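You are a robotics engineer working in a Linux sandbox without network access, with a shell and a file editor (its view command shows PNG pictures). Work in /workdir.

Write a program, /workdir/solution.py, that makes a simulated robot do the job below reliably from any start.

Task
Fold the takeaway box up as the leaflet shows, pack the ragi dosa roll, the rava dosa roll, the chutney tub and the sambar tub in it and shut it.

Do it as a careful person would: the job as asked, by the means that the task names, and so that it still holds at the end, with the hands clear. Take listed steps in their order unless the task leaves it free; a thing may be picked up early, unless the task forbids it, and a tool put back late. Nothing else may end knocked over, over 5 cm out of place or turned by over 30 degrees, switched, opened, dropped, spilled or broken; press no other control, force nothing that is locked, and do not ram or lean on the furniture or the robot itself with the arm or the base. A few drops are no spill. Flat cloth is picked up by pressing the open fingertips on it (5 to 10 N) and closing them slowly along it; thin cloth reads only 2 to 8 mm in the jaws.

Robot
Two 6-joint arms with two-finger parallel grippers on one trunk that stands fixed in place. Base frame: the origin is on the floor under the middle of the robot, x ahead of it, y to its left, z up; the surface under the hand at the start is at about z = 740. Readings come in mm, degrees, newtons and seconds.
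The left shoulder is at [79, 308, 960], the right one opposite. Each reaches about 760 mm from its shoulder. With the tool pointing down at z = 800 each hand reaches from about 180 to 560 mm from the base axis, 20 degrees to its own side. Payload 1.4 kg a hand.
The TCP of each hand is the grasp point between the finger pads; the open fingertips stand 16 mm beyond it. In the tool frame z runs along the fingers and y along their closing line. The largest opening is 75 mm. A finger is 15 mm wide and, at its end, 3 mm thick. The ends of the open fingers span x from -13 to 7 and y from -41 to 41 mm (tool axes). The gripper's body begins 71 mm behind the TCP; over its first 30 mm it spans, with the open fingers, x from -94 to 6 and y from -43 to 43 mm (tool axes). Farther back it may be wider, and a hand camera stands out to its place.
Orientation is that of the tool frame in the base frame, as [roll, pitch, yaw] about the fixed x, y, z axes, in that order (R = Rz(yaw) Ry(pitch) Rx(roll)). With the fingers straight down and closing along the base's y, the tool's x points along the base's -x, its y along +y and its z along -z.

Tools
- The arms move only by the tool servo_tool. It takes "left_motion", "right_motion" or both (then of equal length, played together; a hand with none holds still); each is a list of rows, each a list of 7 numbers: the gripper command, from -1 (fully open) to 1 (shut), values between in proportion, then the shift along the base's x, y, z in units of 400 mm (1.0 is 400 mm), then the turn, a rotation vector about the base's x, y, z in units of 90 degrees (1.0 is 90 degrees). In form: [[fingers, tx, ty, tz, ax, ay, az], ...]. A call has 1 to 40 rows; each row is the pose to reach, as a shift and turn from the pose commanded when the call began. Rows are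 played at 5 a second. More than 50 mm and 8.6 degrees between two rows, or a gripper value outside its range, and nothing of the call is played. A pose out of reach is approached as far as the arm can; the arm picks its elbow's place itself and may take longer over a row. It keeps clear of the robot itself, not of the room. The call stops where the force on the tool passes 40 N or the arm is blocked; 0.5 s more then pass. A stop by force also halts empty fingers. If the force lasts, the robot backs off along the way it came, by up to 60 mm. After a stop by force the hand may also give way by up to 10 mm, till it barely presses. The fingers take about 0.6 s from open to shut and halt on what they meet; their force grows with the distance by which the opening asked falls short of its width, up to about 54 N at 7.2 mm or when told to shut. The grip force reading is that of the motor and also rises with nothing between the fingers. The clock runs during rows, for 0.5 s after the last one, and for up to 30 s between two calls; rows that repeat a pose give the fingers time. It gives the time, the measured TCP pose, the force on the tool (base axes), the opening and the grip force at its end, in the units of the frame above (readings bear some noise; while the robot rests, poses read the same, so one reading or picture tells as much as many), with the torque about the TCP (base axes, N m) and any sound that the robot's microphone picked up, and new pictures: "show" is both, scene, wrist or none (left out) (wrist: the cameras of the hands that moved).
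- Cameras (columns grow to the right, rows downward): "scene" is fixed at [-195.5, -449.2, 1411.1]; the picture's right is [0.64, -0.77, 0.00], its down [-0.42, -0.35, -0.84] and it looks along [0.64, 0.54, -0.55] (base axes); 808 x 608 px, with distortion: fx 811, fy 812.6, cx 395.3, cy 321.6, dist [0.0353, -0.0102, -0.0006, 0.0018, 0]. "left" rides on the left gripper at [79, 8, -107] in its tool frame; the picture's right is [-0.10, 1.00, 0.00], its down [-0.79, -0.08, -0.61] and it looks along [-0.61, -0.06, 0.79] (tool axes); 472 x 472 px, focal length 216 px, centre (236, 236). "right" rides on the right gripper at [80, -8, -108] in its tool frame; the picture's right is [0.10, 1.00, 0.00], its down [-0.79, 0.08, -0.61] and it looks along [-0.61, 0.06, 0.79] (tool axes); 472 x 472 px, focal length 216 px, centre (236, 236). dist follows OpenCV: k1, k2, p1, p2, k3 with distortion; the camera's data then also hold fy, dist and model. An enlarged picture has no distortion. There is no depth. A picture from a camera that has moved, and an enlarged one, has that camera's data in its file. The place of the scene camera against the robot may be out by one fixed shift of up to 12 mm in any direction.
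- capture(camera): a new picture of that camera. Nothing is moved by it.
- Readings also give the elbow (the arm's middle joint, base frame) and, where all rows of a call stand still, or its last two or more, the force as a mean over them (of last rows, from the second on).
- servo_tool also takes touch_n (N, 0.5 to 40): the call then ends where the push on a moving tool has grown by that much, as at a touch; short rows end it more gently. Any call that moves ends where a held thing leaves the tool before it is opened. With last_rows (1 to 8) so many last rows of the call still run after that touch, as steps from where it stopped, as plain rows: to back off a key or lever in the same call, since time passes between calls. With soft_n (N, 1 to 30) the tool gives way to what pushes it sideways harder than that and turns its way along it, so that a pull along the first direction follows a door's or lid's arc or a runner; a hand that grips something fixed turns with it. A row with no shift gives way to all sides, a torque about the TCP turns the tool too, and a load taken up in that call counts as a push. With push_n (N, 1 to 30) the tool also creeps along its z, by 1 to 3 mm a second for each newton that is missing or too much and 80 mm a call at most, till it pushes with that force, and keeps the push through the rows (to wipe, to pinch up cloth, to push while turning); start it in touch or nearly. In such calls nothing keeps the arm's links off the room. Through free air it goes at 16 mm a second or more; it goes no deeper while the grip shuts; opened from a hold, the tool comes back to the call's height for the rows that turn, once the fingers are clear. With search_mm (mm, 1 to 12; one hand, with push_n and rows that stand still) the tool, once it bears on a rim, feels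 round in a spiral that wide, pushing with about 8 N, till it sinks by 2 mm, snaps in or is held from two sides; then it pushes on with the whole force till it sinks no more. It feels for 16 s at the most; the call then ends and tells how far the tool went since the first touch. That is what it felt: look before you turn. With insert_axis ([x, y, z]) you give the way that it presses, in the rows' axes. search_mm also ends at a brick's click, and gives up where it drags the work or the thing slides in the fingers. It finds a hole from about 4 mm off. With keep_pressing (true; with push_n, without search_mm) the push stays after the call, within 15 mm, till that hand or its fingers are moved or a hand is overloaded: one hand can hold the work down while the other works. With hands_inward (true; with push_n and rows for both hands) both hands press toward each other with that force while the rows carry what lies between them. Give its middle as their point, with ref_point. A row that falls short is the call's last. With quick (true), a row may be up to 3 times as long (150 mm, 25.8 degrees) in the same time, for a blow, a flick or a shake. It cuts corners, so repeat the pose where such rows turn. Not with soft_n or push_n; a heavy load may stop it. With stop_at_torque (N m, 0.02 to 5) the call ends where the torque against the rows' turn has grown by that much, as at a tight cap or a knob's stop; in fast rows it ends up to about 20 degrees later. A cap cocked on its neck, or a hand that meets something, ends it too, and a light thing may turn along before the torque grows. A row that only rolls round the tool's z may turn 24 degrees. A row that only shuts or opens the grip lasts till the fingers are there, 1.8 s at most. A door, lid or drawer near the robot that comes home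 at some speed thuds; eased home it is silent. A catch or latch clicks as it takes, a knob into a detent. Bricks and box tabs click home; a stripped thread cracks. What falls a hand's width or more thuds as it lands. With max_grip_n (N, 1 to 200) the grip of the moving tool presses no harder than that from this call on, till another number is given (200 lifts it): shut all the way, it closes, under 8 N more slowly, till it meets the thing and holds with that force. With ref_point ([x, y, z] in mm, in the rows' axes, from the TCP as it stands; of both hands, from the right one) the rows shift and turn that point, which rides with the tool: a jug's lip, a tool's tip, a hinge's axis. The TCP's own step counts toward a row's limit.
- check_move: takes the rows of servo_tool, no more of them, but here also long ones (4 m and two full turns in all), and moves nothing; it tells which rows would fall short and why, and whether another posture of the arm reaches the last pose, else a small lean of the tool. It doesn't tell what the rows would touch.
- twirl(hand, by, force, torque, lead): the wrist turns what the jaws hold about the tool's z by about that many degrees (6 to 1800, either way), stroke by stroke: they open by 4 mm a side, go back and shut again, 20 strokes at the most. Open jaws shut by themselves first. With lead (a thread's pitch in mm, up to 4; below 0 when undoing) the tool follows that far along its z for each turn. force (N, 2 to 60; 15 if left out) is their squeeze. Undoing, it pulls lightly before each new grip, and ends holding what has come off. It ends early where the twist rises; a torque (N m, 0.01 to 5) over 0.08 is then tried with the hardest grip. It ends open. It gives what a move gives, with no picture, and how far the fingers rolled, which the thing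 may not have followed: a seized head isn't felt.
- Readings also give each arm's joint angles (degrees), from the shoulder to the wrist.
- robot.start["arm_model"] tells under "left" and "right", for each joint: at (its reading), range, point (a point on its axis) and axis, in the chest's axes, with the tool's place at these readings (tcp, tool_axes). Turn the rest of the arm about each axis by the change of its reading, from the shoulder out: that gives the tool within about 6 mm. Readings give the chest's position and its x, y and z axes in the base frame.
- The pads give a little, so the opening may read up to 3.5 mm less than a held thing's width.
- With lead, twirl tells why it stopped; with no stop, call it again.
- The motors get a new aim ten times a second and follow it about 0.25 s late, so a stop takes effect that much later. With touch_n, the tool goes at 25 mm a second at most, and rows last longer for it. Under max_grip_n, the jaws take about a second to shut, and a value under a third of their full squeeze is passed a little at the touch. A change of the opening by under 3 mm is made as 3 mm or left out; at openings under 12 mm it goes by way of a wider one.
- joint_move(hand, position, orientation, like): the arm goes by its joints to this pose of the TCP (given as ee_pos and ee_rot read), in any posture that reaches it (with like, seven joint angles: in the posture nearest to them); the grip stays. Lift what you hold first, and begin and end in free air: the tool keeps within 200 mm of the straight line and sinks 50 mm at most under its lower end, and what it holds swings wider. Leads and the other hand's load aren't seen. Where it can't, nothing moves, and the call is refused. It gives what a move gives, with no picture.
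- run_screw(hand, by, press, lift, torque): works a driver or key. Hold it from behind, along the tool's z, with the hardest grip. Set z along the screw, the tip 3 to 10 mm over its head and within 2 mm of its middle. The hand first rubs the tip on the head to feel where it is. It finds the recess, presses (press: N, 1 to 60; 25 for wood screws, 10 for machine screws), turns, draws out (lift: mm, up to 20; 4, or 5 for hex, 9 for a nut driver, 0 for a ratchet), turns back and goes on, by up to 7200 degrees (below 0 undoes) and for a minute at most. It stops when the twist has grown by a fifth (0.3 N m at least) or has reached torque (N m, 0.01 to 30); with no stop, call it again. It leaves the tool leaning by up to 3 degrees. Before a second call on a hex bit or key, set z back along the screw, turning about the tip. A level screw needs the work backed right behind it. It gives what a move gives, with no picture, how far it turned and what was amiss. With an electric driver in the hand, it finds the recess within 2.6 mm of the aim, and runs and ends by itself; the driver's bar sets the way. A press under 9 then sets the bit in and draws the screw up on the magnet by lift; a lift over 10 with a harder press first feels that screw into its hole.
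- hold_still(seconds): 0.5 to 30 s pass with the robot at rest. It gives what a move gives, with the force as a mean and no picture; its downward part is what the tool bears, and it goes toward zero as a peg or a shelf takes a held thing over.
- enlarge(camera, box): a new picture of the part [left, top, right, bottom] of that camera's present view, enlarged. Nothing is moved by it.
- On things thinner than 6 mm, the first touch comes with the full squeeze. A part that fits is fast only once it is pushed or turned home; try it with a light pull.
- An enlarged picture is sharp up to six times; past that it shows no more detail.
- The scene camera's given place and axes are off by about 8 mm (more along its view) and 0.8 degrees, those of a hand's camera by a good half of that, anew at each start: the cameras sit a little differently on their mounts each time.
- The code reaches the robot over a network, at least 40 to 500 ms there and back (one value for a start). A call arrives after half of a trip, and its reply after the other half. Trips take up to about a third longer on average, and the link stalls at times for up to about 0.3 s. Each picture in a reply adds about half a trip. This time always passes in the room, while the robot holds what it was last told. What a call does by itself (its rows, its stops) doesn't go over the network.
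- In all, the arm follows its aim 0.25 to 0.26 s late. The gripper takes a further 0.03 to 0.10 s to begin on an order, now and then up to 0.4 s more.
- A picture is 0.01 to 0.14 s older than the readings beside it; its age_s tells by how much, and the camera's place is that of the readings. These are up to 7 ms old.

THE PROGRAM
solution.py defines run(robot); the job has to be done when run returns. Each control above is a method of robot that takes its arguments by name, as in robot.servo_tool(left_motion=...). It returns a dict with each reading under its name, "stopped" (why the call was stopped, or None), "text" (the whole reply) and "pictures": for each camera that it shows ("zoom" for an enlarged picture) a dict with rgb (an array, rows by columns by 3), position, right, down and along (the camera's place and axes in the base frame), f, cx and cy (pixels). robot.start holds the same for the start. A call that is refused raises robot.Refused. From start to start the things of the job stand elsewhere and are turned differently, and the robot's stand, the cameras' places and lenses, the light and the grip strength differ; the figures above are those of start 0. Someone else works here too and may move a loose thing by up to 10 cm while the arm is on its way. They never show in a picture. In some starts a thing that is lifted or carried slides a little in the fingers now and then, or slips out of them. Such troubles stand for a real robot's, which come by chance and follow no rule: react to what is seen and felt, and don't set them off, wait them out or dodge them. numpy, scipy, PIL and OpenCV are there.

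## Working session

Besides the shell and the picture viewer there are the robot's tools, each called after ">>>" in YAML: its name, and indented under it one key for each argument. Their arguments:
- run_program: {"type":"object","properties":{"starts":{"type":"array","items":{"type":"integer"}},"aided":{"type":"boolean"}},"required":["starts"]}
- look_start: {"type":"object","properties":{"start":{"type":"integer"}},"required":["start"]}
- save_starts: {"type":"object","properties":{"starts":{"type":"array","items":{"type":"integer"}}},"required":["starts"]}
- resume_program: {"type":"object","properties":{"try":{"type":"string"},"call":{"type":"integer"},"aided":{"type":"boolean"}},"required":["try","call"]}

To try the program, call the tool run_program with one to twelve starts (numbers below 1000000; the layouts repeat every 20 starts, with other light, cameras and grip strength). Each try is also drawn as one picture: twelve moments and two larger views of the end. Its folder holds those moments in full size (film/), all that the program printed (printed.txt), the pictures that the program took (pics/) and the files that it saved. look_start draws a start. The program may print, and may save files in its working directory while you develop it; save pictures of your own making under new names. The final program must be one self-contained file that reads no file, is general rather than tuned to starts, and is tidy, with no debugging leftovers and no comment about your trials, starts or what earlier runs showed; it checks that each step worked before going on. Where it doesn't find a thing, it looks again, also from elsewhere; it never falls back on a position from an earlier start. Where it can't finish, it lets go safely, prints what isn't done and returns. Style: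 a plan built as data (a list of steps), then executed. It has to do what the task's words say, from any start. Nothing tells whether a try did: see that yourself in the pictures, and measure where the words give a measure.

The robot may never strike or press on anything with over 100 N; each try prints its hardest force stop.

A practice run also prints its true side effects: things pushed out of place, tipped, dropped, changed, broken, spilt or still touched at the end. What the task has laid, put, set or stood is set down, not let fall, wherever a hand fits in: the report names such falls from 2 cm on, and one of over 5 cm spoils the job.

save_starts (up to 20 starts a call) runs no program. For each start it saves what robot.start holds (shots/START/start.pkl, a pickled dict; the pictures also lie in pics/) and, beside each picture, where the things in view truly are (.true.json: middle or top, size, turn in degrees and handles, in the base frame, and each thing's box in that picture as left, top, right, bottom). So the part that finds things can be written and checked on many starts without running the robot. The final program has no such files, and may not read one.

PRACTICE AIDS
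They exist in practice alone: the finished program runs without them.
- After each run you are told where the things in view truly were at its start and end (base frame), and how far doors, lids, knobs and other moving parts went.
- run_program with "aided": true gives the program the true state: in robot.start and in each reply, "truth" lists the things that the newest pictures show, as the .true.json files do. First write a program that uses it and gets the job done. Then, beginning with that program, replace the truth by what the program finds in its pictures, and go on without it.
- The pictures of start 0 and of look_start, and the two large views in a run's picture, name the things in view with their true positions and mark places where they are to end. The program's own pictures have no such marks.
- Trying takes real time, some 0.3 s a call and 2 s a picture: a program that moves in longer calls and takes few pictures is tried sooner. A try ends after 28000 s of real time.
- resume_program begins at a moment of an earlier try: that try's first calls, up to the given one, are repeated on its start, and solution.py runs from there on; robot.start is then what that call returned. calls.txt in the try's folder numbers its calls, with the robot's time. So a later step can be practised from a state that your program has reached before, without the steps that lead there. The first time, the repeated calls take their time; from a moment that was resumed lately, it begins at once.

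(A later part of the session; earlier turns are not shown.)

```bash
cd /workdir && cat s/c_arms.py s/b_box.py s/z_dev.py
```

```text
# ------------------------------------------------------------------ motion

ROW_MM, ROW_DEGREES, ROWS_A_CALL = 44.0, 7.5, 22
PARKED = {hand: (np.array([290.0, 400 * s, 900]), aim(-UP, heading(180))) for hand, s in zip(HANDS, (1, -1))}


class Trouble(Exception):
    """A step did not go as planned."""


def angle_between(R0, R1):
    return np.degrees(np.arccos(np.clip((np.sum(R0 * R1, axis=(-1, -2)) - 1) / 2, -1, 1)))


class Arms:
    """Moves the hands and tells where they are and what they feel."""

    def __init__(self, robot):
        self.robot, self.reading = robot, robot.start
        self.command = {hand: self.joints(hand) for hand in HANDS}
        self.bias = {hand: np.zeros(3) for hand in HANDS}  # what a hand's camera last saw of its place's error
        self.jaws = {hand: self.width(hand) for hand in HANDS}
        self.clicks = 0

    def joints(self, hand):
        R = Rotation.from_euler("xyz", self.reading[hand + "_ee_rot"], degrees=True).as_matrix()
        return inverse(hand, self.reading[hand + "_ee_pos"] + R @ TIP, R, true=False)[0]

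    def sent(self, hand):
        tip, R = forward(hand, self.command[hand])[:2]
        return tip + self.bias[hand], R

    def width(self, hand):
        return float(np.clip(self.reading[hand + "_width"], 0, OPEN))

    def grip(self, hand):
        return self.reading[hand + "_finger_force"]

    def pose(self, hand):
        q = self.joints(hand)
        tip, R = forward(hand, q - FLEX * (self.command[hand] - q))[:2]
        return tip + self.bias[hand], R

    def force(self, hand, at):
        """The force with which a hand pushes at a point, from how far its joints lag."""
        q, weight = self.joints(hand), np.array([1, 1, 1, 5, 5, 5])
        torque = (self.command[hand] - q) * STIFFNESS
        return np.linalg.lstsq(levers(hand, q, at) * weight[:, None], torque * weight, rcond=None)[0]

    def balls(self, hand):
        return body(hand, *self.sent(hand), self.jaws[hand])[0]

    def move(self, paths, step=ROW_MM, rest=0, carrying=False, **options):
        """Play each hand's list of (tip, axes, opening) together; what is left out stays as it is."""
        rows = {hand: [] for hand in paths}
        last = {hand: (*self.sent(hand), self.jaws[hand]) for hand in paths}
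        for i in range(max(map(len, paths.values()))):
            goals = {hand: tuple(old if new is None else new for old, new in
                                 itertools.zip_longest(last[hand], path[min(i, len(path) - 1)]))
                     for hand, path in paths.items()}
            count = int(max(max(norm(goals[hand][0] - last[hand][0]) / step,
                                angle_between(goals[hand][1], last[hand][1]) / ROW_DEGREES) for hand in paths)) + 1
            for hand, (tip, R, width) in goals.items():
                tip0, R0, _ = last[hand]
                swing = Rotation.from_matrix(R @ R0.T).as_rotvec()
                rows[hand] += [(tip0 + (tip - tip0) * k, Rotation.from_rotvec(swing * k).as_matrix() @ R0, width)
                               for k in np.arange(1, count + 1) / count]
            last = goals
        rows = {hand: way + way[-1:] * rest for hand, way in rows.items()}
        for first in range(0, len(next(iter(rows.values()))), ROWS_A_CALL):
            self.play({hand: way[first:first + ROWS_A_CALL] for hand, way in rows.items()}, step, carrying, options)

    def play(self, rows, step, carrying, options):
        motions, postures = {}, {}
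        for hand, way in rows.items():
            tips, R, widths = map(np.array, zip(*way))
            q = np.vstack([self.command[hand], inverse(hand, tips - self.bias[hand], R)[0]])
            tips, R = forward(hand, q, true=False)[:2]
            shifts, turns = tips - tips[0] - (R - R[0]) @ TIP, Rotation.from_matrix(R @ R[0].T).as_rotvec()
            motions[hand + "_motion"] = np.c_[1 - 2 * widths / OPEN, shifts[1:] / 400, turns[1:] / (np.pi / 2)].tolist()
            postures[hand] = q
        try:
            self.reading = self.robot.servo_tool(**motions, **options)
        except self.robot.Refused as refusal:
            raise Trouble(f"a move was refused: {refusal}")
        self.clicks += str(self.reading.get("heard")).count("click")
        stopped = self.reading["stopped"]
        short = re.findall(r"(left|right) hand out of reach\D*(\d+)", self.reading["text"])
        for hand, row in short:
            BARRED[hand].append(postures[hand][int(row)])
        for hand, way in rows.items():
            self.command[hand] = self.joints(hand) if stopped or hand in dict(short) else postures[hand][-1]
            self.jaws[hand] = way[-1][2]
        if stopped and "left the tool" in stopped and not carrying:
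            row = int(re.search(r"row (\d+)", stopped).group(1))
            self.move({hand: way[min(row, len(way)) - 1:] for hand, way in rows.items()}, step, 0, carrying, **options)
        elif stopped or short:
            raise Trouble(stopped or f"the {short[0][0]} hand fell short")

    def go(self, hand, *path, **options):
        self.move({hand: path}, **options)

    def travel(self, hand, tip, R, width, tree, level, load=None):
        """Go through free air, round whatever is in the way; load: points on a held thing, in the tool's axes."""
        carrying = load is not None
        if not carrying:
            self.command[hand] = self.joints(hand)
        self.bias[hand] = np.zeros(3)
        wide = max(width, self.width(hand))
        other = self.balls(OTHER[hand])

        def room(q):
            tips, axes = forward(hand, q)[:2]
            balls, margin = body(hand, tips, axes, wide)
            free = np.minimum(clearance(balls, tree), (balls[..., 2] - RADII).min(axis=-1) - level)
            if carrying:
                held = tips[:, None] + load @ np.swapaxes(axes, 1, 2)
                free = np.minimum(free, np.minimum(tree.query(held)[0] - 4, held[..., 2] - level).min(axis=-1))
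            return np.stack([margin * 4, arm_gap(balls, other) * 2, free], axis=-1)

        def line(stops, count):
            return np.concatenate([np.linspace(a, b, count) for a, b in zip(stops, stops[1:])])

        start, goal = self.command[hand], inverse(hand, tip, R)[0]
        needed = np.minimum(room(np.array([start, goal])).min(axis=0) - 2, 15)
        random = np.random.default_rng(0)
        routes = [[start, goal]]
        for spread_ in (0.1, 0.2, 0.35, 0.6):
            for shares in [(0.5,), (0.25,), (0.75,), (0.2, 0.8)] * 15:
                detour = random.normal(0, spread_, 6) + spread_ * np.array([0, -0.7, -0.4, 0, 0, 0])
                routes.append([start, *(start + (goal - start) * k + detour for k in shares), goal])
        route = next((r for r in routes if (room(line(r, 25)) >= needed).all()), None)
        if route is None:
            raise Trouble(f"the {hand} hand has no free way")
        tips, axes = forward(hand, line(route, 150))[:2]
        rows = np.cumsum(np.maximum(norm(np.diff(tips, axis=0)) / ROW_MM,
                                    angle_between(axes[1:], axes[:-1]) / ROW_DEGREES)) * 1.15
        picks = np.searchsorted(rows, np.arange(1, rows[-1]))
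        self.go(hand, *((tips[i], axes[i], width) for i in picks), (tip, R, width), carrying=carrying)


# ----------------------------------------------------------------- the box

# In the box's frame u runs across and v toward the lid, from the middle of the base.
CARD = 3.0
SIDE_U, END_V, EAR_V, WALL = 91.6, 96.5, 93.2, 53.1
LID_V, FLAP_V, WING_U = 149.6, 332.8, 87.0


def panel_table():
    """name: (parent, point on the crease, direction away from the crease, outline), all as it lies flat."""
    def strip(u0, v0, u1, v1):
        return [(-u0, v0), (u0, v0), (u1, v1), (-u1, v1)]

    table = {
        "base": (None, (0, 0), (0, 1), strip(SIDE_U, -END_V, SIDE_U, END_V)),
        "front wall": ("base", (0, -END_V), (0, -1), strip(93.5, -END_V, 93.5, -149.7)),
        "wall top": ("front wall", (0, -149.7), (0, -1), strip(89.5, -149.7, 89.5, -156.3)),
        "inner wall": ("wall top", (0, -156.3), (0, -1), strip(89.5, -156.3, 86.5, -207.5)),
        "back wall": ("base", (0, END_V), (0, 1), strip(92, END_V, 92, LID_V)),
        "lid": ("back wall", (0, LID_V), (0, 1), strip(WING_U, LID_V, WING_U, FLAP_V)),
        "lid flap": ("lid", (0, FLAP_V), (0, 1), strip(82, FLAP_V, 70, 377)),
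    }
    for s, side in SIDES.items():
        table[f"{side} side"] = ("base", (s * SIDE_U, 0), (s, 0),
                                 [(s * SIDE_U, -94), (s * 144.8, -94), (s * 144.8, 94), (s * SIDE_U, 94)])
        wing = [(WING_U, 155), (110, 167), (125, 184), (133, 204), (133, 307), (WING_U, 325)]
        table[f"{side} lid wing"] = ("lid", (s * WING_U, 0), (s, 0), [(s * u, v) for u, v in wing])
        for t, end in ENDS.items():
            ear = [(95, EAR_V), (143, EAR_V), (143, 133), (133, 153), (95, 153)]
            table[f"{side} {end} ear"] = (f"{side} side", (0, t * EAR_V), (0, t), [(s * u, t * v) for u, v in ear])
    return table


SIDES, ENDS = {1: "right", -1: "left"}, {-1: "front", 1: "back"}
PANELS = panel_table()
NAMES = list(PANELS)
PARENTS = [NAMES.index(parent or "base") for parent, _, _, _ in PANELS.values()]
CREASES = np.array([(*crease, 0.0) for _, crease, _, _ in PANELS.values()])
CREASE_LINES = np.array([(away[1], -away[0], 0.0) for _, _, away, _ in PANELS.values()])


def signs(name):
    """On which side of the base a panel hangs, along u and along v."""
    return np.sign(np.mean(PANELS[name][3], axis=0)).astype(int).tolist()


def spread(outline, step=10):
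    """Points all over a convex outline."""
    outline = np.array(outline, np.float32)
    rim = [np.linspace(a, b, int(norm(b - a) / step) + 1, endpoint=False)
           for a, b in zip(outline, np.roll(outline, -1, axis=0))]
    grid = itertools.product(*(np.arange(lo + step, hi, step) for lo, hi in zip(outline.min(0), outline.max(0))))
    inside = [p for p in grid if cv2.pointPolygonTest(outline, (float(p[0]), float(p[1])), False) > 0]
    return np.vstack(rim + [np.reshape(inside, (-1, 2))])


PANEL_POINTS = {name: spread(panel[3]) for name, panel in PANELS.items()}


class Box:
    """Where the box stands and how far each panel is folded."""

    def __init__(self, x, y, yaw, level, angles=None):
        self.origin, self.yaw, self.place = np.array([x, y, level], float), yaw, np.array([x, y, yaw], float)
        self.U, self.V = heading(yaw), heading(yaw + 90)
        self.angles, self.cache = {**dict.fromkeys(PANELS, 0.0), **(angles or {})}, None

    def moved(self, x, y, yaw):
        return Box(x, y, yaw, self.origin[2], self.angles)

    def folded(self, angles):
        return Box(*self.origin[:2], self.yaw, self.origin[2], {**self.angles, **angles})

    def at(self, u, v, z=0.0):
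        return self.origin + times(u, self.U) + times(v, self.V) + times(z, UP)

    def frames(self):
        """For each panel, the shift and axes that take its flat (u, v, 0) into the room."""
        if self.cache is None:
            bends = turn(CREASE_LINES, [self.angles[name] for name in NAMES])
            shifts, axes = [self.origin + UP * CARD / 2], [np.column_stack([self.U, self.V, UP])]
            for parent, crease, bend in zip(PARENTS[1:], CREASES[1:], bends[1:]):
                axes.append(axes[parent] @ bend)
                shifts.append(shifts[parent] + (axes[parent] - axes[-1]) @ crease)
            self.cache = np.array(shifts), np.array(axes)
        return self.cache

    def frame(self, name):
        return [part[NAMES.index(name)] for part in self.frames()]

    def on(self, name, flat):
        shift, axes = self.frame(name)
        return shift + np.asarray(flat, float) @ axes[:, :2].T

    def points(self, without=()):
        return np.vstack([self.on(name, PANEL_POINTS[name]) for name in PANELS if name not in without])

    def change_to(self, other):
        """Shift and turn that take points on this box to the same points on the other."""
        spin = turn(UP, other.yaw - self.yaw)
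        return other.origin - spin @ self.origin, spin

# development aids (not part of the final program)
import pickle
np.set_printoptions(precision=1, suppress=True, linewidth=200)
TRUTH, FRESH, SHOTS, LOG, DETAIL, CELLS = {}, set(), [], [], [], []
AB = lambda n: "".join(w[0] for w in n.split())


def absorb(reply):
    if "truth" in reply:
        FRESH.clear()
    for t in reply.get("truth", []):
        n = t["name"].replace("takeaway box ", ""); TRUTH[n] = t; FRESH.add(n)


def note(*words, quiet=False, same_line=False):
    f = lambda w: f"{w:.0f}" if isinstance(w, float) and abs(w) > 1 else {AB(k): round(v) for k, v in w.items()} if isinstance(w, dict) else w
    line = " ".join(str(f(w)) for w in words)
    DETAIL.append(f"[{len(LOG) + len(SHOTS)} t={CELLS[-1].arms.reading['t']:.0f}] " + line)
    if not quiet:
        print(line, end=" | " if same_line else "\n")


def true_angles():
    return " ".join(f"{AB(n)}={t['now']:.0f}" for n, t in sorted(TRUTH.items()) if n in FRESH and "now" in t and abs(t["now"]) > 1.6)


def note_box(tag, cell, views, box=None):
    box, b = box or cell.box, TRUTH.get("takeaway box")
    miss = np.r_[box.origin[:2] - b["centre"][:2], wrap(box.yaw - b["yaw"])] if b else ""
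    parts = [f"{AB(n)}={a:.0f}" + (f"({TRUTH[n]['now']:.0f})" if n in FRESH and abs(TRUTH[n]["now"] - a) > 3 else "")
             for n, a in box.angles.items() if n != "base" and (abs(a) > 3 or n in FRESH and abs(TRUTH[n]["now"]) > 3)]
    note(tag, box.place.round(), miss, [round(float(fits(box, v)), 2) for v in views], *([views[0].error] if tag == "confirm" else []), *parts, quiet=True)
    SHOTS[-1]["fit"] = (box.place, box.angles)


def trace(lane, finger):
    note("   lane %.0f,%.0f F%.0f,%.0f" % (*lane.where(finger), *lane.felt(finger)), true_angles(), quiet=True)


_play, _picture, _init = Arms.play, Cell.picture, Cell.__init__
def _logged(self, rows, *a):
    reading = self.reading
    try:
        return _play(self, rows, *a)
    finally:
        absorb(self.reading)
        LOG.append((rows, {k: v for k, v in self.reading.items() if k not in ("pictures", "text")}))
def _shot(cell, hand):
    out = _picture(cell, hand)
    SHOTS.append(dict(n=len(LOG) + len(SHOTS), args=({k: v for k, v in out[0].items() if k != "rgb"}, *out[1:]), lens=dict(cell.cameras), known=dict(TRUTH), fresh=set(FRESH), zeros={h: z.copy() for h, z in ZEROS.items()},
                      box=cell.box and (cell.box.place, cell.box.angles), packed=dict(cell.packed)))
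    return out
class Spy:
    def __init__(self, robot): self.robot = robot
    def __getattr__(self, name): return getattr(self.robot, name)
    def capture(self, **k):
        reply = self.robot.capture(**k); absorb(reply); return reply
def _made(cell, robot):
    _init(cell, Spy(robot)); CELLS.append(cell); absorb(robot.start)
Arms.play, Cell.picture, Cell.__init__ = _logged, _shot, _made


def state(cell):
    return dict(box=cell.box and (cell.box.place, cell.box.angles), things={n: (*t.foot[:2], t.yaw, t.foot[2]) for n, t in cell.things.items()}, packed=dict(cell.packed),
                fixtures=cell.fixtures, table_edge=cell.table_edge, mirrored=cell.mirrored, cameras=dict(cell.cameras), zeros={h: z.copy() for h, z in ZEROS.items()})
def restore(cell, s):
    cell.box = Box(*s["box"][0], TABLE, s["box"][1]); cell.things = {n: Thing(n, *t) for n, t in s["things"].items()}
    cell.packed, cell.fixtures, cell.table_edge, cell.cameras = dict(s["packed"]), s["fixtures"], s["table_edge"], s["cameras"]
    cell.mirrored = s["mirrored"]
    for h in HANDS: ZEROS[h][:] = s["zeros"][h]
STATES = []
def note_state(cell, tag):
    STATES.append((len(LOG) + len(SHOTS), tag, state(cell)))


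_run = run
def run(robot):
    try:
        _run(robot)
    finally:
        pickle.dump(LOG, open("log.pkl", "wb")); pickle.dump(SHOTS, open("shots.pkl", "wb")); pickle.dump(STATES, open("states.pkl", "wb"))
        open("detail.txt", "w").write("\n".join(DETAIL) + "\n")
```

```bash
cd /workdir && for n in 79 68 69 71; do echo "== $n"; awk '/lower /{f=1} f' runs/083_start$n/detail.txt | grep -v "spot\|   lane" | cut -c1-260 | head -32; done
```

```text
== 79
[731 t=1627] lower 17 right [ 10 -20 -20] ('left', 52, 0.35, [[0.49, 0.66, 0.57], [-0.76, -0.0, 0.65], [0.43, -0.75, 0.5]]) ('right', 52, 0.35, [[-0.22, 0.74, 0.63], [-0.76, 0.28, -0.59], [-0.61, -0.61, 0.5]])
[733 t=1630] confirm [395.   1. 268.] [-3.3 10.3  1.1] [0.83] [-0.1  0.   0.1 -0.9 -0.1 -2.1] fw=91 wt=88 iw=89 bw=42 l=32 lf=68(63) rs=92 rlw=76(70) rfe=88 rbe=88 ls=92 llw=82(78) lfe=88 lbe=83(87)
[736 t=1636] confirm [392.  -2. 269.] [-5.7  6.2  1.5] [0.86] [ 0.2  0.2 -0.   0.2  0.3  0.7] fw=91 wt=88 iw=89 bw=67(63) l=41(46) lf=68(63) rs=92 rlw=76(70) rfe=88 rbe=88 ls=92 llw=82(78) lfe=88 lbe=83(88)
[740 t=1642] down bw=64 lbe=88 llw=123 ls=90 l=45 lf=63 rbe=90 rlw=106 rs=90 wt=90 [398.0, -8.0, 741.0] [392.3  -1.8 268.5] [-6.9 -0.2] [-3.7  1. ]
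[741 t=1644] down bw=70 lbe=88 llw=123 ls=90 l=51 lf=63 rbe=90 rlw=106 rs=90 wt=90 [398.0, -7.0, 741.0] [392.3  -1.8 268.5] [-7.  -0.3] [-3.7 -0.5]
[742 t=1646] down bw=78 lbe=89 llw=123 ls=90 l=53 lf=63 rbe=90 rlw=107 rs=90 wt=90 [397.0, -7.0, 741.0] [388.8  -1.7 268.5] [-7.  -0.7] [-4.7 -0.6]
[743 t=1647] down lbe=89 lfe=90 llw=123 ls=90 l=54 lf=63 rfe=90 rlw=107 rs=90 wt=90 [396.0, -6.0, 741.0] [385.3  -1.6 268.5] [-7.6  0.3] [-4.9  1.1]
[744 t=1649] down iw=89 lfe=90 llw=124 ls=90 l=58 lf=63 rfe=90 rlw=106 rs=90 wt=90 [395.0, -6.0, 741.0] [381.8  -1.5 268.5] [-8.9 -0.5] [-5.9  2.2]
[745 t=1650] down iw=89 lfe=90 llw=124 ls=90 l=64 lf=63 rfe=90 rlw=106 rs=90 wt=90 [395.0, -6.0, 741.0] [378.3  -1.4 268.5] [-9.6  0.6] [-6.2  1.7]
[754 t=1673] survey [386.   1. 267.] [-8.9  6.6  1.7] [0.86, 0.9] fw=94(90) wt=88 iw=89 bw=88 l=68 lf=63 rs=93 rlw=88 rfe=87 rbe=88 ls=93(90) llw=77(88) lfe=88 lbe=83(90)
[754 t=1673] 1673s l 87 (65)
[754 t=1673] arrange lid [386.1   0.6 266.7] 6 None
[754 t=1673] shut 2 left [ 30.  332.8   0. ] 52 [[-0.89, -0.44, -0.11], [0.44, -0.76, -0.49], [0.13, -0.48, 0.87]] [0.0, 0.64, -0.77]
[756 t=1678] confirm [392.   3. 267.] [-3.2  9.3  2.3] [0.91] [-0.  -0.2  0.  -0.5 -0.2 -1.1] fw=94 wt=88 iw=89 bw=88 l=68 lf=63 rs=93 rlw=88 rfe=87 rbe=88 ls=93(90) llw=77(88) lfe=88 lbe=83(90)
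[761 t=1690] confirm [394.   4. 267.] [4.  4.9 4. ] [0.4] [ 0.   0.   0.  -0.2 -0.1  0.1] fw=94(90) wt=88 iw=89 bw=87(90) l=68(62) lf=63 rs=93 rlw=88 rfe=87 rbe=88 ls=93 llw=77(88) lfe=88 lbe=83(90)
[779 t=1735] survey [380.   8. 264.] [-8.9  8.8  1.5] [0.91, 0.94, 0.81, 0.88] fw=94(90) wt=88 iw=89 bw=87 l=64 lf=64 rs=93(90) rlw=87 rfe=87 rbe=88 ls=94(90) llw=83(88) lfe=88 lbe=83
[779 t=1735] 1735s l 62 (61)
[779 t=1735] arrange lid [380.1   7.8 264.5] 8 None
[779 t=1735] shut 4 left [ 30.  332.8   0. ] 52 [[-0.92, -0.29, 0.26], [0.16, -0.89, -0.43], [0.35, -0.35, 0.87]] [-0.13, 0.22, -0.97]
[781 t=1741] confirm [386.   8. 266.] [-3.3  8.5  2.9] [0.79] [-0.   0.1 -0.  -0.5  0.  -0.3] fw=94 wt=88 iw=89 bw=87 l=64(61) lf=64 rs=93(90) rlw=87 rfe=87 rbe=88 ls=94(90) llw=83(88) lfe=88 lbe=83(90)
[786 t=1752] confirm [385.   8. 266.] [-2.5  9.2  4. ] [0.47] [-0.  -0.  -0.   0.  -0.1  0.1] fw=94(90) wt=88 iw=89 bw=88 l=65(60) lf=64 rs=93(90) rlw=87 rfe=87 rbe=88 ls=94 llw=83(88) lfe=88 lbe=83(90)
[804 t=1796] survey [379.   8. 264.] [-9.1  9.3  1.9] [0.91, 0.92, 0.84, 0.9] fw=95(90) wt=88 iw=89 bw=87 l=64 lf=63 rs=94(90) rlw=87 rfe=87 rbe=88 ls=95(90) llw=81(88) lfe=88 lbe=83
[804 t=1796] 1796s l 61 (60)
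[804 t=1796] arrange lid [378.9   8.3 263.9] 11 None
[804 t=1796] shut 7 left [ 30.  332.8   0. ] 52 [[-0.92, -0.29, 0.26], [0.16, -0.89, -0.43], [0.35, -0.35, 0.87]] [-0.13, 0.22, -0.97]
[806 t=1803] confirm [385.   8. 265.] [-3.   9.2  3.4] [0.77] [ 0.   0.2 -0.  -0.6  0.  -0.4] fw=95 wt=88 iw=89 bw=87 l=64(60) lf=63 rs=94(90) rlw=87 rfe=87 rbe=88 ls=95(90) llw=81(88) lfe=88 lbe=83(90)
[811 t=1813] confirm [385.   9. 266.] [-2.4  9.   3.5] [0.47] [-0.  -0.  -0.   0.  -0.1  0.1] fw=95(90) wt=88 iw=89 bw=87(90) l=64(59) lf=63 rs=94(90) rlw=87 rfe=87 rbe=88 ls=95 llw=81(88) lfe=88 lbe=83(90)
[829 t=1858] survey [378.   9. 264.] [-9.3  8.7  1.8] [0.92, 0.92, 0.83, 0.9] fw=94(90) wt=87 iw=88 bw=88 l=63 lf=63 rs=94(90) rlw=106(88) rfe=87 rbe=88 ls=95(90) llw=82(88) lfe=88 lbe=83
[829 t=1858] 1858s l 60 (59)
[829 t=1858] arrange lid [377.7   8.7 263.8] 13 None
[829 t=1858] shut 9 left [ 30.  332.8   0. ] 52 [[-0.92, -0.29, 0.26], [0.16, -0.89, -0.43], [0.35, -0.35, 0.87]] [-0.13, 0.22, -0.97]
[831 t=1863] confirm [383.   8. 265.] [-3.7  7.8  3.2] [0.77] [ 0.   0.2 -0.  -0.5  0.1  0.3] fw=94 wt=87 iw=88 bw=88 l=63(59) lf=63 rs=94(90) rlw=106(88) rfe=87 rbe=88 ls=95(90) llw=82(88) lfe=88 lbe=83(90)
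== 68
[754 t=1638] lower 21 left [-10   0  20] ('left', 52, 0.35, [[0.22, 0.74, 0.63], [-0.76, -0.28, 0.59], [0.61, -0.61, 0.5]]) ('right', 52, 0.35, [[-0.49, 0.66, 0.57], [-0.76, -0.0, -0.65], [-0.43, -0.75, 0.5]])
[756 t=1641] confirm [385.  -0. -87.] [3.2 3.9 1.8] [0.75] [-0.  -0.1 -0.  -0.   0.  -2.6] fw=89 wt=89 iw=90 bw=44 l=35 lf=67 rs=94 rlw=77(73) rfe=92 rbe=85 ls=91 llw=81 lfe=93 lbe=90
[759 t=1647] confirm [385.   1. -88.] [3.4 5.3 1.3] [0.92] [-0.3 -0.3  0.  -0.  -0.1  1. ] fw=89 wt=89 iw=90 bw=64 l=44 lf=67 rs=94(90) rlw=77(73) rfe=92 rbe=85 ls=91 llw=81 lfe=93 lbe=90
[763 t=1652] down bw=62 lbe=89 llw=108 ls=89 l=47 lf=65 rbe=88 rlw=122 rs=90 wt=87 [381.0, -9.0, 741.0] [385.4   1.3 -87.7] [-4.7 -2.2] [-4.5 -0.6]
[764 t=1653] down bw=71 lbe=89 llw=109 ls=89 l=49 lf=65 rbe=88 rlw=123 rs=90 wt=87 [380.0, -9.0, 741.0] [385.4   1.3 -87.7] [-4.8 -2. ] [-5.6 -1.4]
[765 t=1655] down bw=79 lbe=89 llw=111 ls=89 l=50 lf=65 rbe=89 rlw=124 rs=90 wt=87 [380.0, -10.0, 741.0] [381.9   1.1 -87.7] [-6.4 -2.7] [-6.7 -1.9]
[766 t=1656] down lfe=90 llw=112 ls=89 l=52 lf=65 rbe=89 rfe=90 rlw=123 rs=90 wt=87 [379.0, -10.0, 741.0] [378.4   1.  -87.7] [-7.3 -1.1] [-8.7 -0.7]
[767 t=1658] down iw=92 lfe=90 llw=113 ls=89 l=56 lf=65 rfe=90 rlw=123 rs=90 wt=87 [379.0, -9.0, 741.0] [374.9   0.8 -87.7] [-8.2 -1.3] [-9.9 -1.1]
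[768 t=1659] down iw=92 lfe=90 llw=114 ls=89 l=63 lf=65 rfe=90 rlw=123 rs=90 wt=87 [378.0, -9.0, 741.0] [371.4   0.7 -87.7] [-9.6 -0.6] [-10.2   0.1]
[777 t=1682] survey [383.  -3. -90.] [5.8 5.7 0.5] [0.8, 0.93] fw=89 wt=90 iw=90 bw=93 l=64 lf=65 rs=94(90) rlw=92(88) rfe=92 rbe=85(90) ls=92(89) llw=105(87) lfe=93 lbe=89
[777 t=1682] 1682s l 100 (66)
[777 t=1682] arrange lid [382.8  -3.3 -89.5] 13 None
[777 t=1682] shut 9 right [ 30.  332.8   0. ] 52 [[0.89, -0.44, -0.11], [0.44, 0.76, 0.49], [-0.13, -0.48, 0.87]] [-0.0, -0.47, -0.88]
[779 t=1690] confirm [382.  -3. -89.] [5.2 5.9 0.7] [0.86] [-0.1 -0.2 -0.   0.1 -0.  -2.3] fw=89 wt=90 iw=90 bw=93 l=64 lf=65 rs=94(90) rlw=92(88) rfe=92 rbe=85(90) ls=92(89) llw=105(87) lfe=93 lbe=89
[784 t=1700] confirm [381.   3. -89.] [ 17.8 -22.   15.2] [0.19] [-0.1  0.1 -0.1  0.1 -0.5 -0.6] fw=89 wt=90 iw=90 bw=94(90) l=65(55) lf=65 rs=94(90) rlw=92(88) rfe=92 rbe=85(90) ls=92 llw=105 lfe=93 lbe=89
[802 t=1742] survey [ 367.   31. -103.] [3.6 6.  1.4] [0.81, 0.95, 0.89, 0.91] fw=89 wt=89 iw=90 bw=91 l=54 lf=63 rs=93(90) rlw=87 rfe=92 rbe=85 ls=92 llw=86 lfe=93(90) lbe=89
[802 t=1742] 1742s l 55 (55)
[802 t=1742] arrange lid [ 366.6   31.  -102.6] 25 None
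[802 t=1742] shut 21 left [  0.  332.8   0. ] 52 [[-0.92, -0.29, 0.26], [0.16, -0.89, -0.43], [0.35, -0.35, 0.87]] [0.0, 0.26, -0.97]
[804 t=1749] confirm [ 367.   30. -103.] [3.6 5.3 0.8] [0.88] [-0.1  0.1  0.  -0.   0.1  1.4] fw=89 wt=89 iw=90 bw=91 l=54 lf=63 rs=93(90) rlw=87 rfe=92 rbe=85(90) ls=92 llw=86 lfe=93 lbe=89
[809 t=1760] confirm [ 363.   34. -103.] [0.9 8.5 1.1] [0.94] [ 0.2 -0.1 -0.   0.3 -0.3 -0.4] fw=89 wt=89 iw=90 bw=91 l=53 lf=64 rs=93(90) rlw=87 rfe=92 rbe=85(90) ls=92 llw=86 lfe=93 lbe=89
[811 t=1766] in bw=89 fw=90 iw=92 lbe=90 llw=87 l=71 lf=111 rbe=90 rfe=90 rlw=88 wt=87 [363.0, 26.0, 741.0] [ 2.7 11.4]
[812 t=1767] in bw=89 fw=90 iw=92 lbe=90 lfe=90 l=75 lf=111 rbe=90 rfe=90 rlw=88 wt=87 [363.0, 26.0, 741.0] [ 3.1 11.8]
[813 t=1768] in bw=89 fw=90 iw=92 lbe=90 lfe=90 l=79 lf=111 rbe=90 rfe=90 rlw=88 wt=87 [363.0, 26.0, 741.0] [2.7 6.2]
[814 t=1770] in bw=89 fw=90 iw=92 lbe=90 lfe=90 l=81 lf=111 rbe=90 rfe=90 rlw=88 wt=87 [363.0, 26.0, 741.0] [2.8 5.9]
[815 t=1771] in bw=89 fw=90 iw=92 lbe=90 lfe=90 l=83 lf=111 rbe=90 rfe=90 rlw=88 wt=87 [363.0, 26.0, 741.0] [2.5 1.4]
[817 t=1775] off bw=89 fw=90 iw=92 lbe=90 lfe=90 llw=88 l=82 lf=94 rbe=90 rfe=90 wt=87 [363.0, 26.0, 741.0]
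[818 t=1778] home bw=90 fw=90 iw=92 lbe=91 lfe=90 llw=88 l=90 lf=90 rbe=90 rfe=90 wt=87 [363.0, 26.0, 741.0] [-1.6  2.3  0.6]
[821 t=1787] free bw=90 lbe=91 llw=88 ls=89 l=90 lf=90 rbe=90 rlw=88 rs=90 wt=87 [363.0, 26.0, 741.0]
[828 t=1802] survey [ 366.   31. -104.] [3.1 4.7 0.4] [0.88, 0.94] fw=88 wt=89 iw=90 bw=93 l=87(90) lf=85(90) rs=94(90) rlw=99(88) rfe=92 rbe=85 ls=93(89) llw=99(88) lfe=92 lbe=89
[828 t=1802] 1802s l 89 (90)
== 69
[648 t=1295] lower 22 left [  0 -10  20] ('left', 52, 0.35, [[0.18, 0.91, 0.36], [-0.73, -0.13, 0.67], [0.66, -0.38, 0.64]]) ('right', 63, 0.35, [[-0.49, 0.66, 0.57], [-0.76, -0.0, -0.65], [-0.43, -0.75, 0.5]])
[650 t=1300] confirm [366.  -5. 279.] [-4.5 -1.6  0. ] [0.81] [-0.1 -0.1 -0.   0.3  0.4 -1.1] fw=89 wt=90 iw=91 bw=38 l=31 lf=71 rs=93 rlw=73 rfe=91 rbe=91 ls=93(90) llw=82(78) lfe=91 lbe=85
[653 t=1306] confirm [367.  -3. 279.] [-3.  -0.2  0.2] [0.93] [-0.5 -0.1  0.  -0.1 -0.1  1.5] fw=89 wt=90 iw=91 bw=68 l=40 lf=71 rs=93(90) rlw=73 rfe=91 rbe=91 ls=93(90) llw=82(78) lfe=91 lbe=85(88)
[657 t=1311] down bw=67 lbe=88 llw=109 ls=90 l=40 lf=68 rbe=90 rlw=116 rs=90 wt=88 [368.0, -8.0, 741.0] [367.   -3.2 279.2] [-4.4  1.6] [-6.3  0.2]
[658 t=1313] down bw=73 lbe=88 llw=111 ls=90 l=46 lf=68 rbe=90 rlw=116 rs=90 wt=88 [368.0, -8.0, 741.0] [367.   -3.2 279.2] [-5.3 -1.2] [-7.2 -0.6]
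[659 t=1314] down bw=82 lbe=89 llw=112 ls=90 l=46 lf=68 rbe=90 rlw=114 rs=90 wt=88 [367.0, -7.0, 741.0] [363.5  -3.8 279.2] [-5.1  1. ] [-7.9 -0.3]
[660 t=1316] down lbe=90 lfe=90 llw=111 ls=90 l=49 lf=68 rbe=90 rlw=114 rs=90 wt=88 [367.0, -7.0, 741.0] [360.1  -4.4 279.2] [-5.4  1.3] [-8.5 -0. ]
[661 t=1318] down fw=90 iw=91 lfe=90 llw=113 ls=90 l=55 lf=68 rlw=115 rs=90 wt=88 [366.0, -8.0, 741.0] [356.6  -4.9 279.2] [-6.7  0.9] [-9.7  1. ]
[662 t=1319] down fw=90 iw=91 lfe=90 llw=113 ls=90 l=62 lf=68 rlw=115 rs=90 wt=88 [364.0, -8.0, 741.0] [353.1  -5.5 279.2] [-7.   1.8] [-9.8  1.3]
[671 t=1340] survey [363.  -3. 278.] [0.2 4.5 1.1] [0.86, 0.87] fw=88 wt=90 iw=91 bw=93 l=63 lf=67 rs=93(90) rlw=106(88) rfe=91 rbe=91 ls=93(90) llw=101(88) lfe=91 lbe=85(90)
[671 t=1340] 1340s l 99 (65)
[671 t=1340] arrange lid [363.2  -2.5 278.1] 19 None
[671 t=1340] shut 15 left [  0.  332.8   0. ] 52 [[-0.92, -0.29, 0.26], [0.16, -0.89, -0.43], [0.35, -0.35, 0.87]] [-0.23, 0.41, -0.88]
[673 t=1345] confirm [361.  -6. 278.] [-1.8  0.7  0.9] [0.88] [ 0.  -0.2 -0.   0.2  0.3  1. ] fw=88 wt=90 iw=91 bw=93 l=64 lf=67 rs=93(90) rlw=106(88) rfe=91 rbe=91 ls=93(90) llw=101(88) lfe=91 lbe=86(90)
[678 t=1355] confirm [362.  -5. 278.] [ 26.5  90.4 -26.6] [-0.02] [-0.  -0.  -0.  -0.1 -0.2  0.2] fw=88 wt=90 iw=91 bw=93(90) l=64(47) lf=67 rs=93(89) rlw=106 rfe=91 rbe=91 ls=93(90) llw=101(86) lfe=91 lbe=86(90)
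[696 t=1401] survey [335. -94. 306.] [-1.3  0.5  0.9] [0.84, 0.89, 0.71, 0.88] fw=90 wt=90 iw=91 bw=90 l=46 lf=67 rs=93(89) rlw=53(86) rfe=90 rbe=91 ls=94 llw=84 lfe=90 lbe=87
[702 t=1418] survey [335. -94. 306.] [-1.3  0.8  0.9] [0.83, 0.89, 0.71, 0.88, 0.82, 0.82] fw=89 wt=90 iw=91 bw=90 l=46 lf=67 rs=93(89) rlw=85 rfe=91 rbe=91 ls=94 llw=85 lfe=91 lbe=87
[702 t=1418] 1418s l 47 (47)
[702 t=1418] arrange lid [334.7 -94.2 305.9] 17 None
[702 t=1418] shut 13 right [-30.  332.8   0. ] 63 [[0.49, -0.24, 0.84], [-0.31, 0.85, 0.43], [-0.81, -0.47, 0.34]] [-0.13, -0.22, -0.97]
[704 t=1450] confirm [334. -94. 306.] [-2.4  1.3  1.4] [0.68] [ 0.1 -0.2 -0.   0.1 -0.  -0.8] fw=89 wt=90 iw=91 bw=90 l=46 lf=67 rs=93(89) rlw=85 rfe=91 rbe=91 ls=94(90) llw=85 lfe=91 lbe=87
[709 t=1460] confirm [332. -93. 307.] [-4.1  1.5  1.6] [0.81] [ 0.1 -0.2 -0.   0.2 -0.   1.7] fw=89 wt=90 iw=91 bw=90 l=46 lf=68 rs=93(89) rlw=85 rfe=91 rbe=91 ls=94(90) llw=85 lfe=91 lbe=87
[711 t=1467] in bw=88 fw=90 iw=91 lbe=90 lfe=90 llw=88 l=70 lf=110 rbe=90 wt=88 [338.0, -94.0, 741.0] [-1.5  3.4]
[712 t=1468] in bw=88 fw=90 iw=91 lbe=90 lfe=90 llw=88 l=74 lf=111 rbe=90 wt=88 [338.0, -93.0, 741.0] [-2.4  2.4]
[713 t=1470] in bw=88 fw=90 iw=91 lbe=90 lfe=90 llw=88 l=77 lf=111 rbe=90 wt=88 [338.0, -93.0, 741.0] [-2.7  1.4]
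[714 t=1471] in bw=88 fw=90 iw=91 lbe=90 lfe=90 llw=88 l=78 lf=112 rbe=90 wt=88 [338.0, -93.0, 741.0] [-4.   1.5]
[715 t=1472] in bw=88 fw=90 iw=91 lbe=90 lfe=90 llw=88 l=79 lf=114 rbe=90 wt=88 [338.0, -93.0, 741.0] [-5.3 -0.5]
[717 t=1476] off bw=90 fw=90 iw=91 lbe=90 lfe=90 llw=88 l=79 lf=96 rbe=90 wt=88 [337.0, -93.0, 741.0]
[718 t=1479] home bw=90 fw=90 iw=91 lbe=90 lfe=90 llw=88 l=92 lf=89 rbe=90 wt=88 [337.0, -93.0, 741.0] [-3.5 -5.  -5.4]
[721 t=1489] free bw=90 lbe=90 llw=88 ls=90 l=92 rbe=90 rlw=88 rs=89 wt=88 [337.0, -93.0, 741.0]
[728 t=1504] survey [336. -92. 305.] [-1.   0.8  0.4] [0.86, 0.93] fw=87 wt=90 iw=91 bw=93 l=86(92) lf=102(89) rs=94(89) rlw=85(88) rfe=91 rbe=91 ls=93 llw=85 lfe=91 lbe=86
[728 t=1504] 1504s l 88 (92)
== 71
[727 t=1558] lower 23 right [ 10 -10 -30] ('left', 52, 0.35, [[0.49, 0.66, 0.57], [-0.76, -0.0, 0.65], [0.43, -0.75, 0.5]]) ('right', 52, 0.35, [[-0.22, 0.74, 0.63], [-0.76, 0.28, -0.59], [-0.61, -0.61, 0.5]])
[729 t=1562] confirm [383.  -2. 268.] [-4.6 -2.5 -0.7] [0.64] [ 0.1  0.  -0.   0.1  0.1 -0.4] fw=90 wt=89 iw=90 bw=42 l=31 lf=68 rs=92(89) rlw=80 rfe=91 rbe=89 ls=93(90) llw=80 lfe=92 lbe=86
[732 t=1568] confirm [387.  -3. 268.] [-0.2 -4.4 -0.9] [0.76] [ 0.4 -0.3 -0.  -0.3  0.2  0. ] fw=90 wt=89 iw=90 bw=67 l=40 lf=68 rs=92(89) rlw=80 rfe=91 rbe=89 ls=93(90) llw=80 lfe=92 lbe=86
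[736 t=1574] down bw=68 lbe=88 llw=122 ls=90 l=39 lf=67 rbe=89 rlw=107 rs=89 wt=91 [388.0, 0.0, 741.0] [386.8  -3.4 268.1] [-10.7  -0.3] [-1.4  2.5]
[737 t=1576] down bw=74 lbe=89 llw=123 ls=90 l=44 lf=67 rbe=89 rlw=109 rs=89 wt=91 [387.0, 1.0, 741.0] [386.8  -3.4 268.1] [-11.6  -2. ] [-2.9  0.4]
[738 t=1578] down bw=82 lbe=89 llw=122 ls=90 l=45 lf=67 rbe=89 rlw=109 rs=89 wt=91 [387.0, 2.0, 741.0] [383.3  -3.3 268.1] [-11.6  -1.3] [-4.5  1.2]
[739 t=1579] down lbe=90 lfe=90 llw=121 ls=90 l=47 lf=67 rfe=90 rlw=111 rs=89 wt=91 [386.0, 2.0, 741.0] [379.8  -3.1 268.1] [-12.7  -0.8] [-6.   1.3]
[740 t=1581] down iw=88 lfe=90 llw=121 ls=90 l=54 lf=67 rfe=90 rlw=111 rs=89 wt=91 [385.0, 2.0, 741.0] [376.3  -3.  268.1] [-12.2  -0.1] [-7.5  2.2]
[741 t=1582] down iw=88 lfe=90 llw=122 ls=90 l=62 lf=67 rfe=90 rlw=111 rs=89 wt=91 [383.0, 2.0, 741.0] [372.8  -2.9 268.1] [-12.1  -0.5] [-8.2  1.7]
[750 t=1605] survey [381.  -0. 268.] [-1.  -2.1 -0.8] [0.83, 0.84] fw=90 wt=88 iw=90 bw=89 l=59 lf=65 rs=92 rlw=87 rfe=91 rbe=89 ls=93(90) llw=107(88) lfe=92 lbe=86(90)
[750 t=1605] 1605s l 95 (57)
[750 t=1605] arrange lid [381.   -0.1 268.2] 10 None
[750 t=1605] shut 6 right [ 30.  332.8   0. ] 52 [[0.89, -0.44, -0.11], [0.44, 0.76, 0.49], [-0.13, -0.48, 0.87]] [-0.0, -0.47, -0.88]
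[752 t=1611] confirm [381.  -2. 269.] [-1.2 -3.6 -0.2] [0.89] [-0.  -0.1 -0.   0.   0.1 -1.4] fw=90 wt=88 iw=90 bw=89 l=59 lf=65 rs=92 rlw=87 rfe=91 rbe=89 ls=93(90) llw=107(88) lfe=92 lbe=86(90)
[757 t=1622] confirm [368.   2. 268.] [-3.8  0.1 -0.5] [0.76] [-0.9  0.  -0.   1.1 -0.3 -1.5] fw=90 wt=88 iw=90 bw=88 l=54(50) lf=64 rs=92 rlw=87 rfe=91 rbe=89 ls=93(90) llw=107(88) lfe=92 lbe=86(90)
[776 t=1668] survey [369.  -1. 269.] [-2.8 -3.  -0.3] [0.8, 0.84, 0.82, 0.8] fw=88 wt=89 iw=90 bw=38 l=30 lf=70 rs=92(89) rlw=84(80) rfe=91 rbe=90 ls=92 llw=81 lfe=92 lbe=86
[776 t=1668] 1668s l -22 (29)
[776 t=1668] arrange None [369.2  -1.  268.7] 0.0 None
[788 t=1711] survey [367.  -1. 269.] [-4.9 -2.9 -0.2] [0.85, 0.82, 0.79, 0.81] fw=90 wt=89 iw=90 bw=36 l=32 lf=68 rs=95(89) rlw=84(80) rfe=91 rbe=89 ls=94(90) llw=79 lfe=93(90) lbe=86
[788 t=1711] 1711s l -22 (29)
[788 t=1711] arrange None [367.1  -0.9 268.8] 0.0 None
[800 t=1746] survey [366.  -1. 269.] [-5.8 -2.6 -0.2] [0.84, 0.81, 0.85, 0.79] fw=91 wt=88 iw=90 bw=35 l=33 lf=68 rs=95(89) rlw=83(80) rfe=91 rbe=89 ls=95(90) llw=79 lfe=93(90) lbe=85
[800 t=1746] 1746s l -22 (29)
[800 t=1746] arrange None [366.2  -0.6 268.8] 0.0 None
[812 t=1781] survey [366.  -1. 269.] [-6.3 -2.7 -0.1] [0.84, 0.84, 0.86, 0.8] fw=91 wt=88 iw=89 bw=34 l=34 lf=68 rs=95(89) rlw=83 rfe=90 rbe=89 ls=94(90) llw=79 lfe=92 lbe=84
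[812 t=1781] 1781s l -22 (29)
[812 t=1781] arrange None [365.7  -0.7 268.9] 0.0 None
[824 t=1815] survey [366.  -1. 269.] [-6.4 -3.2 -0.1] [0.81, 0.84, 0.82, 0.79] fw=92 wt=88 iw=89 bw=34 l=34 lf=68 rs=96(89) rlw=83(80) rfe=89 rbe=89 ls=95(90) llw=79 lfe=91 lbe=84(87)
[824 t=1815] 1815s l -22 (29)
```

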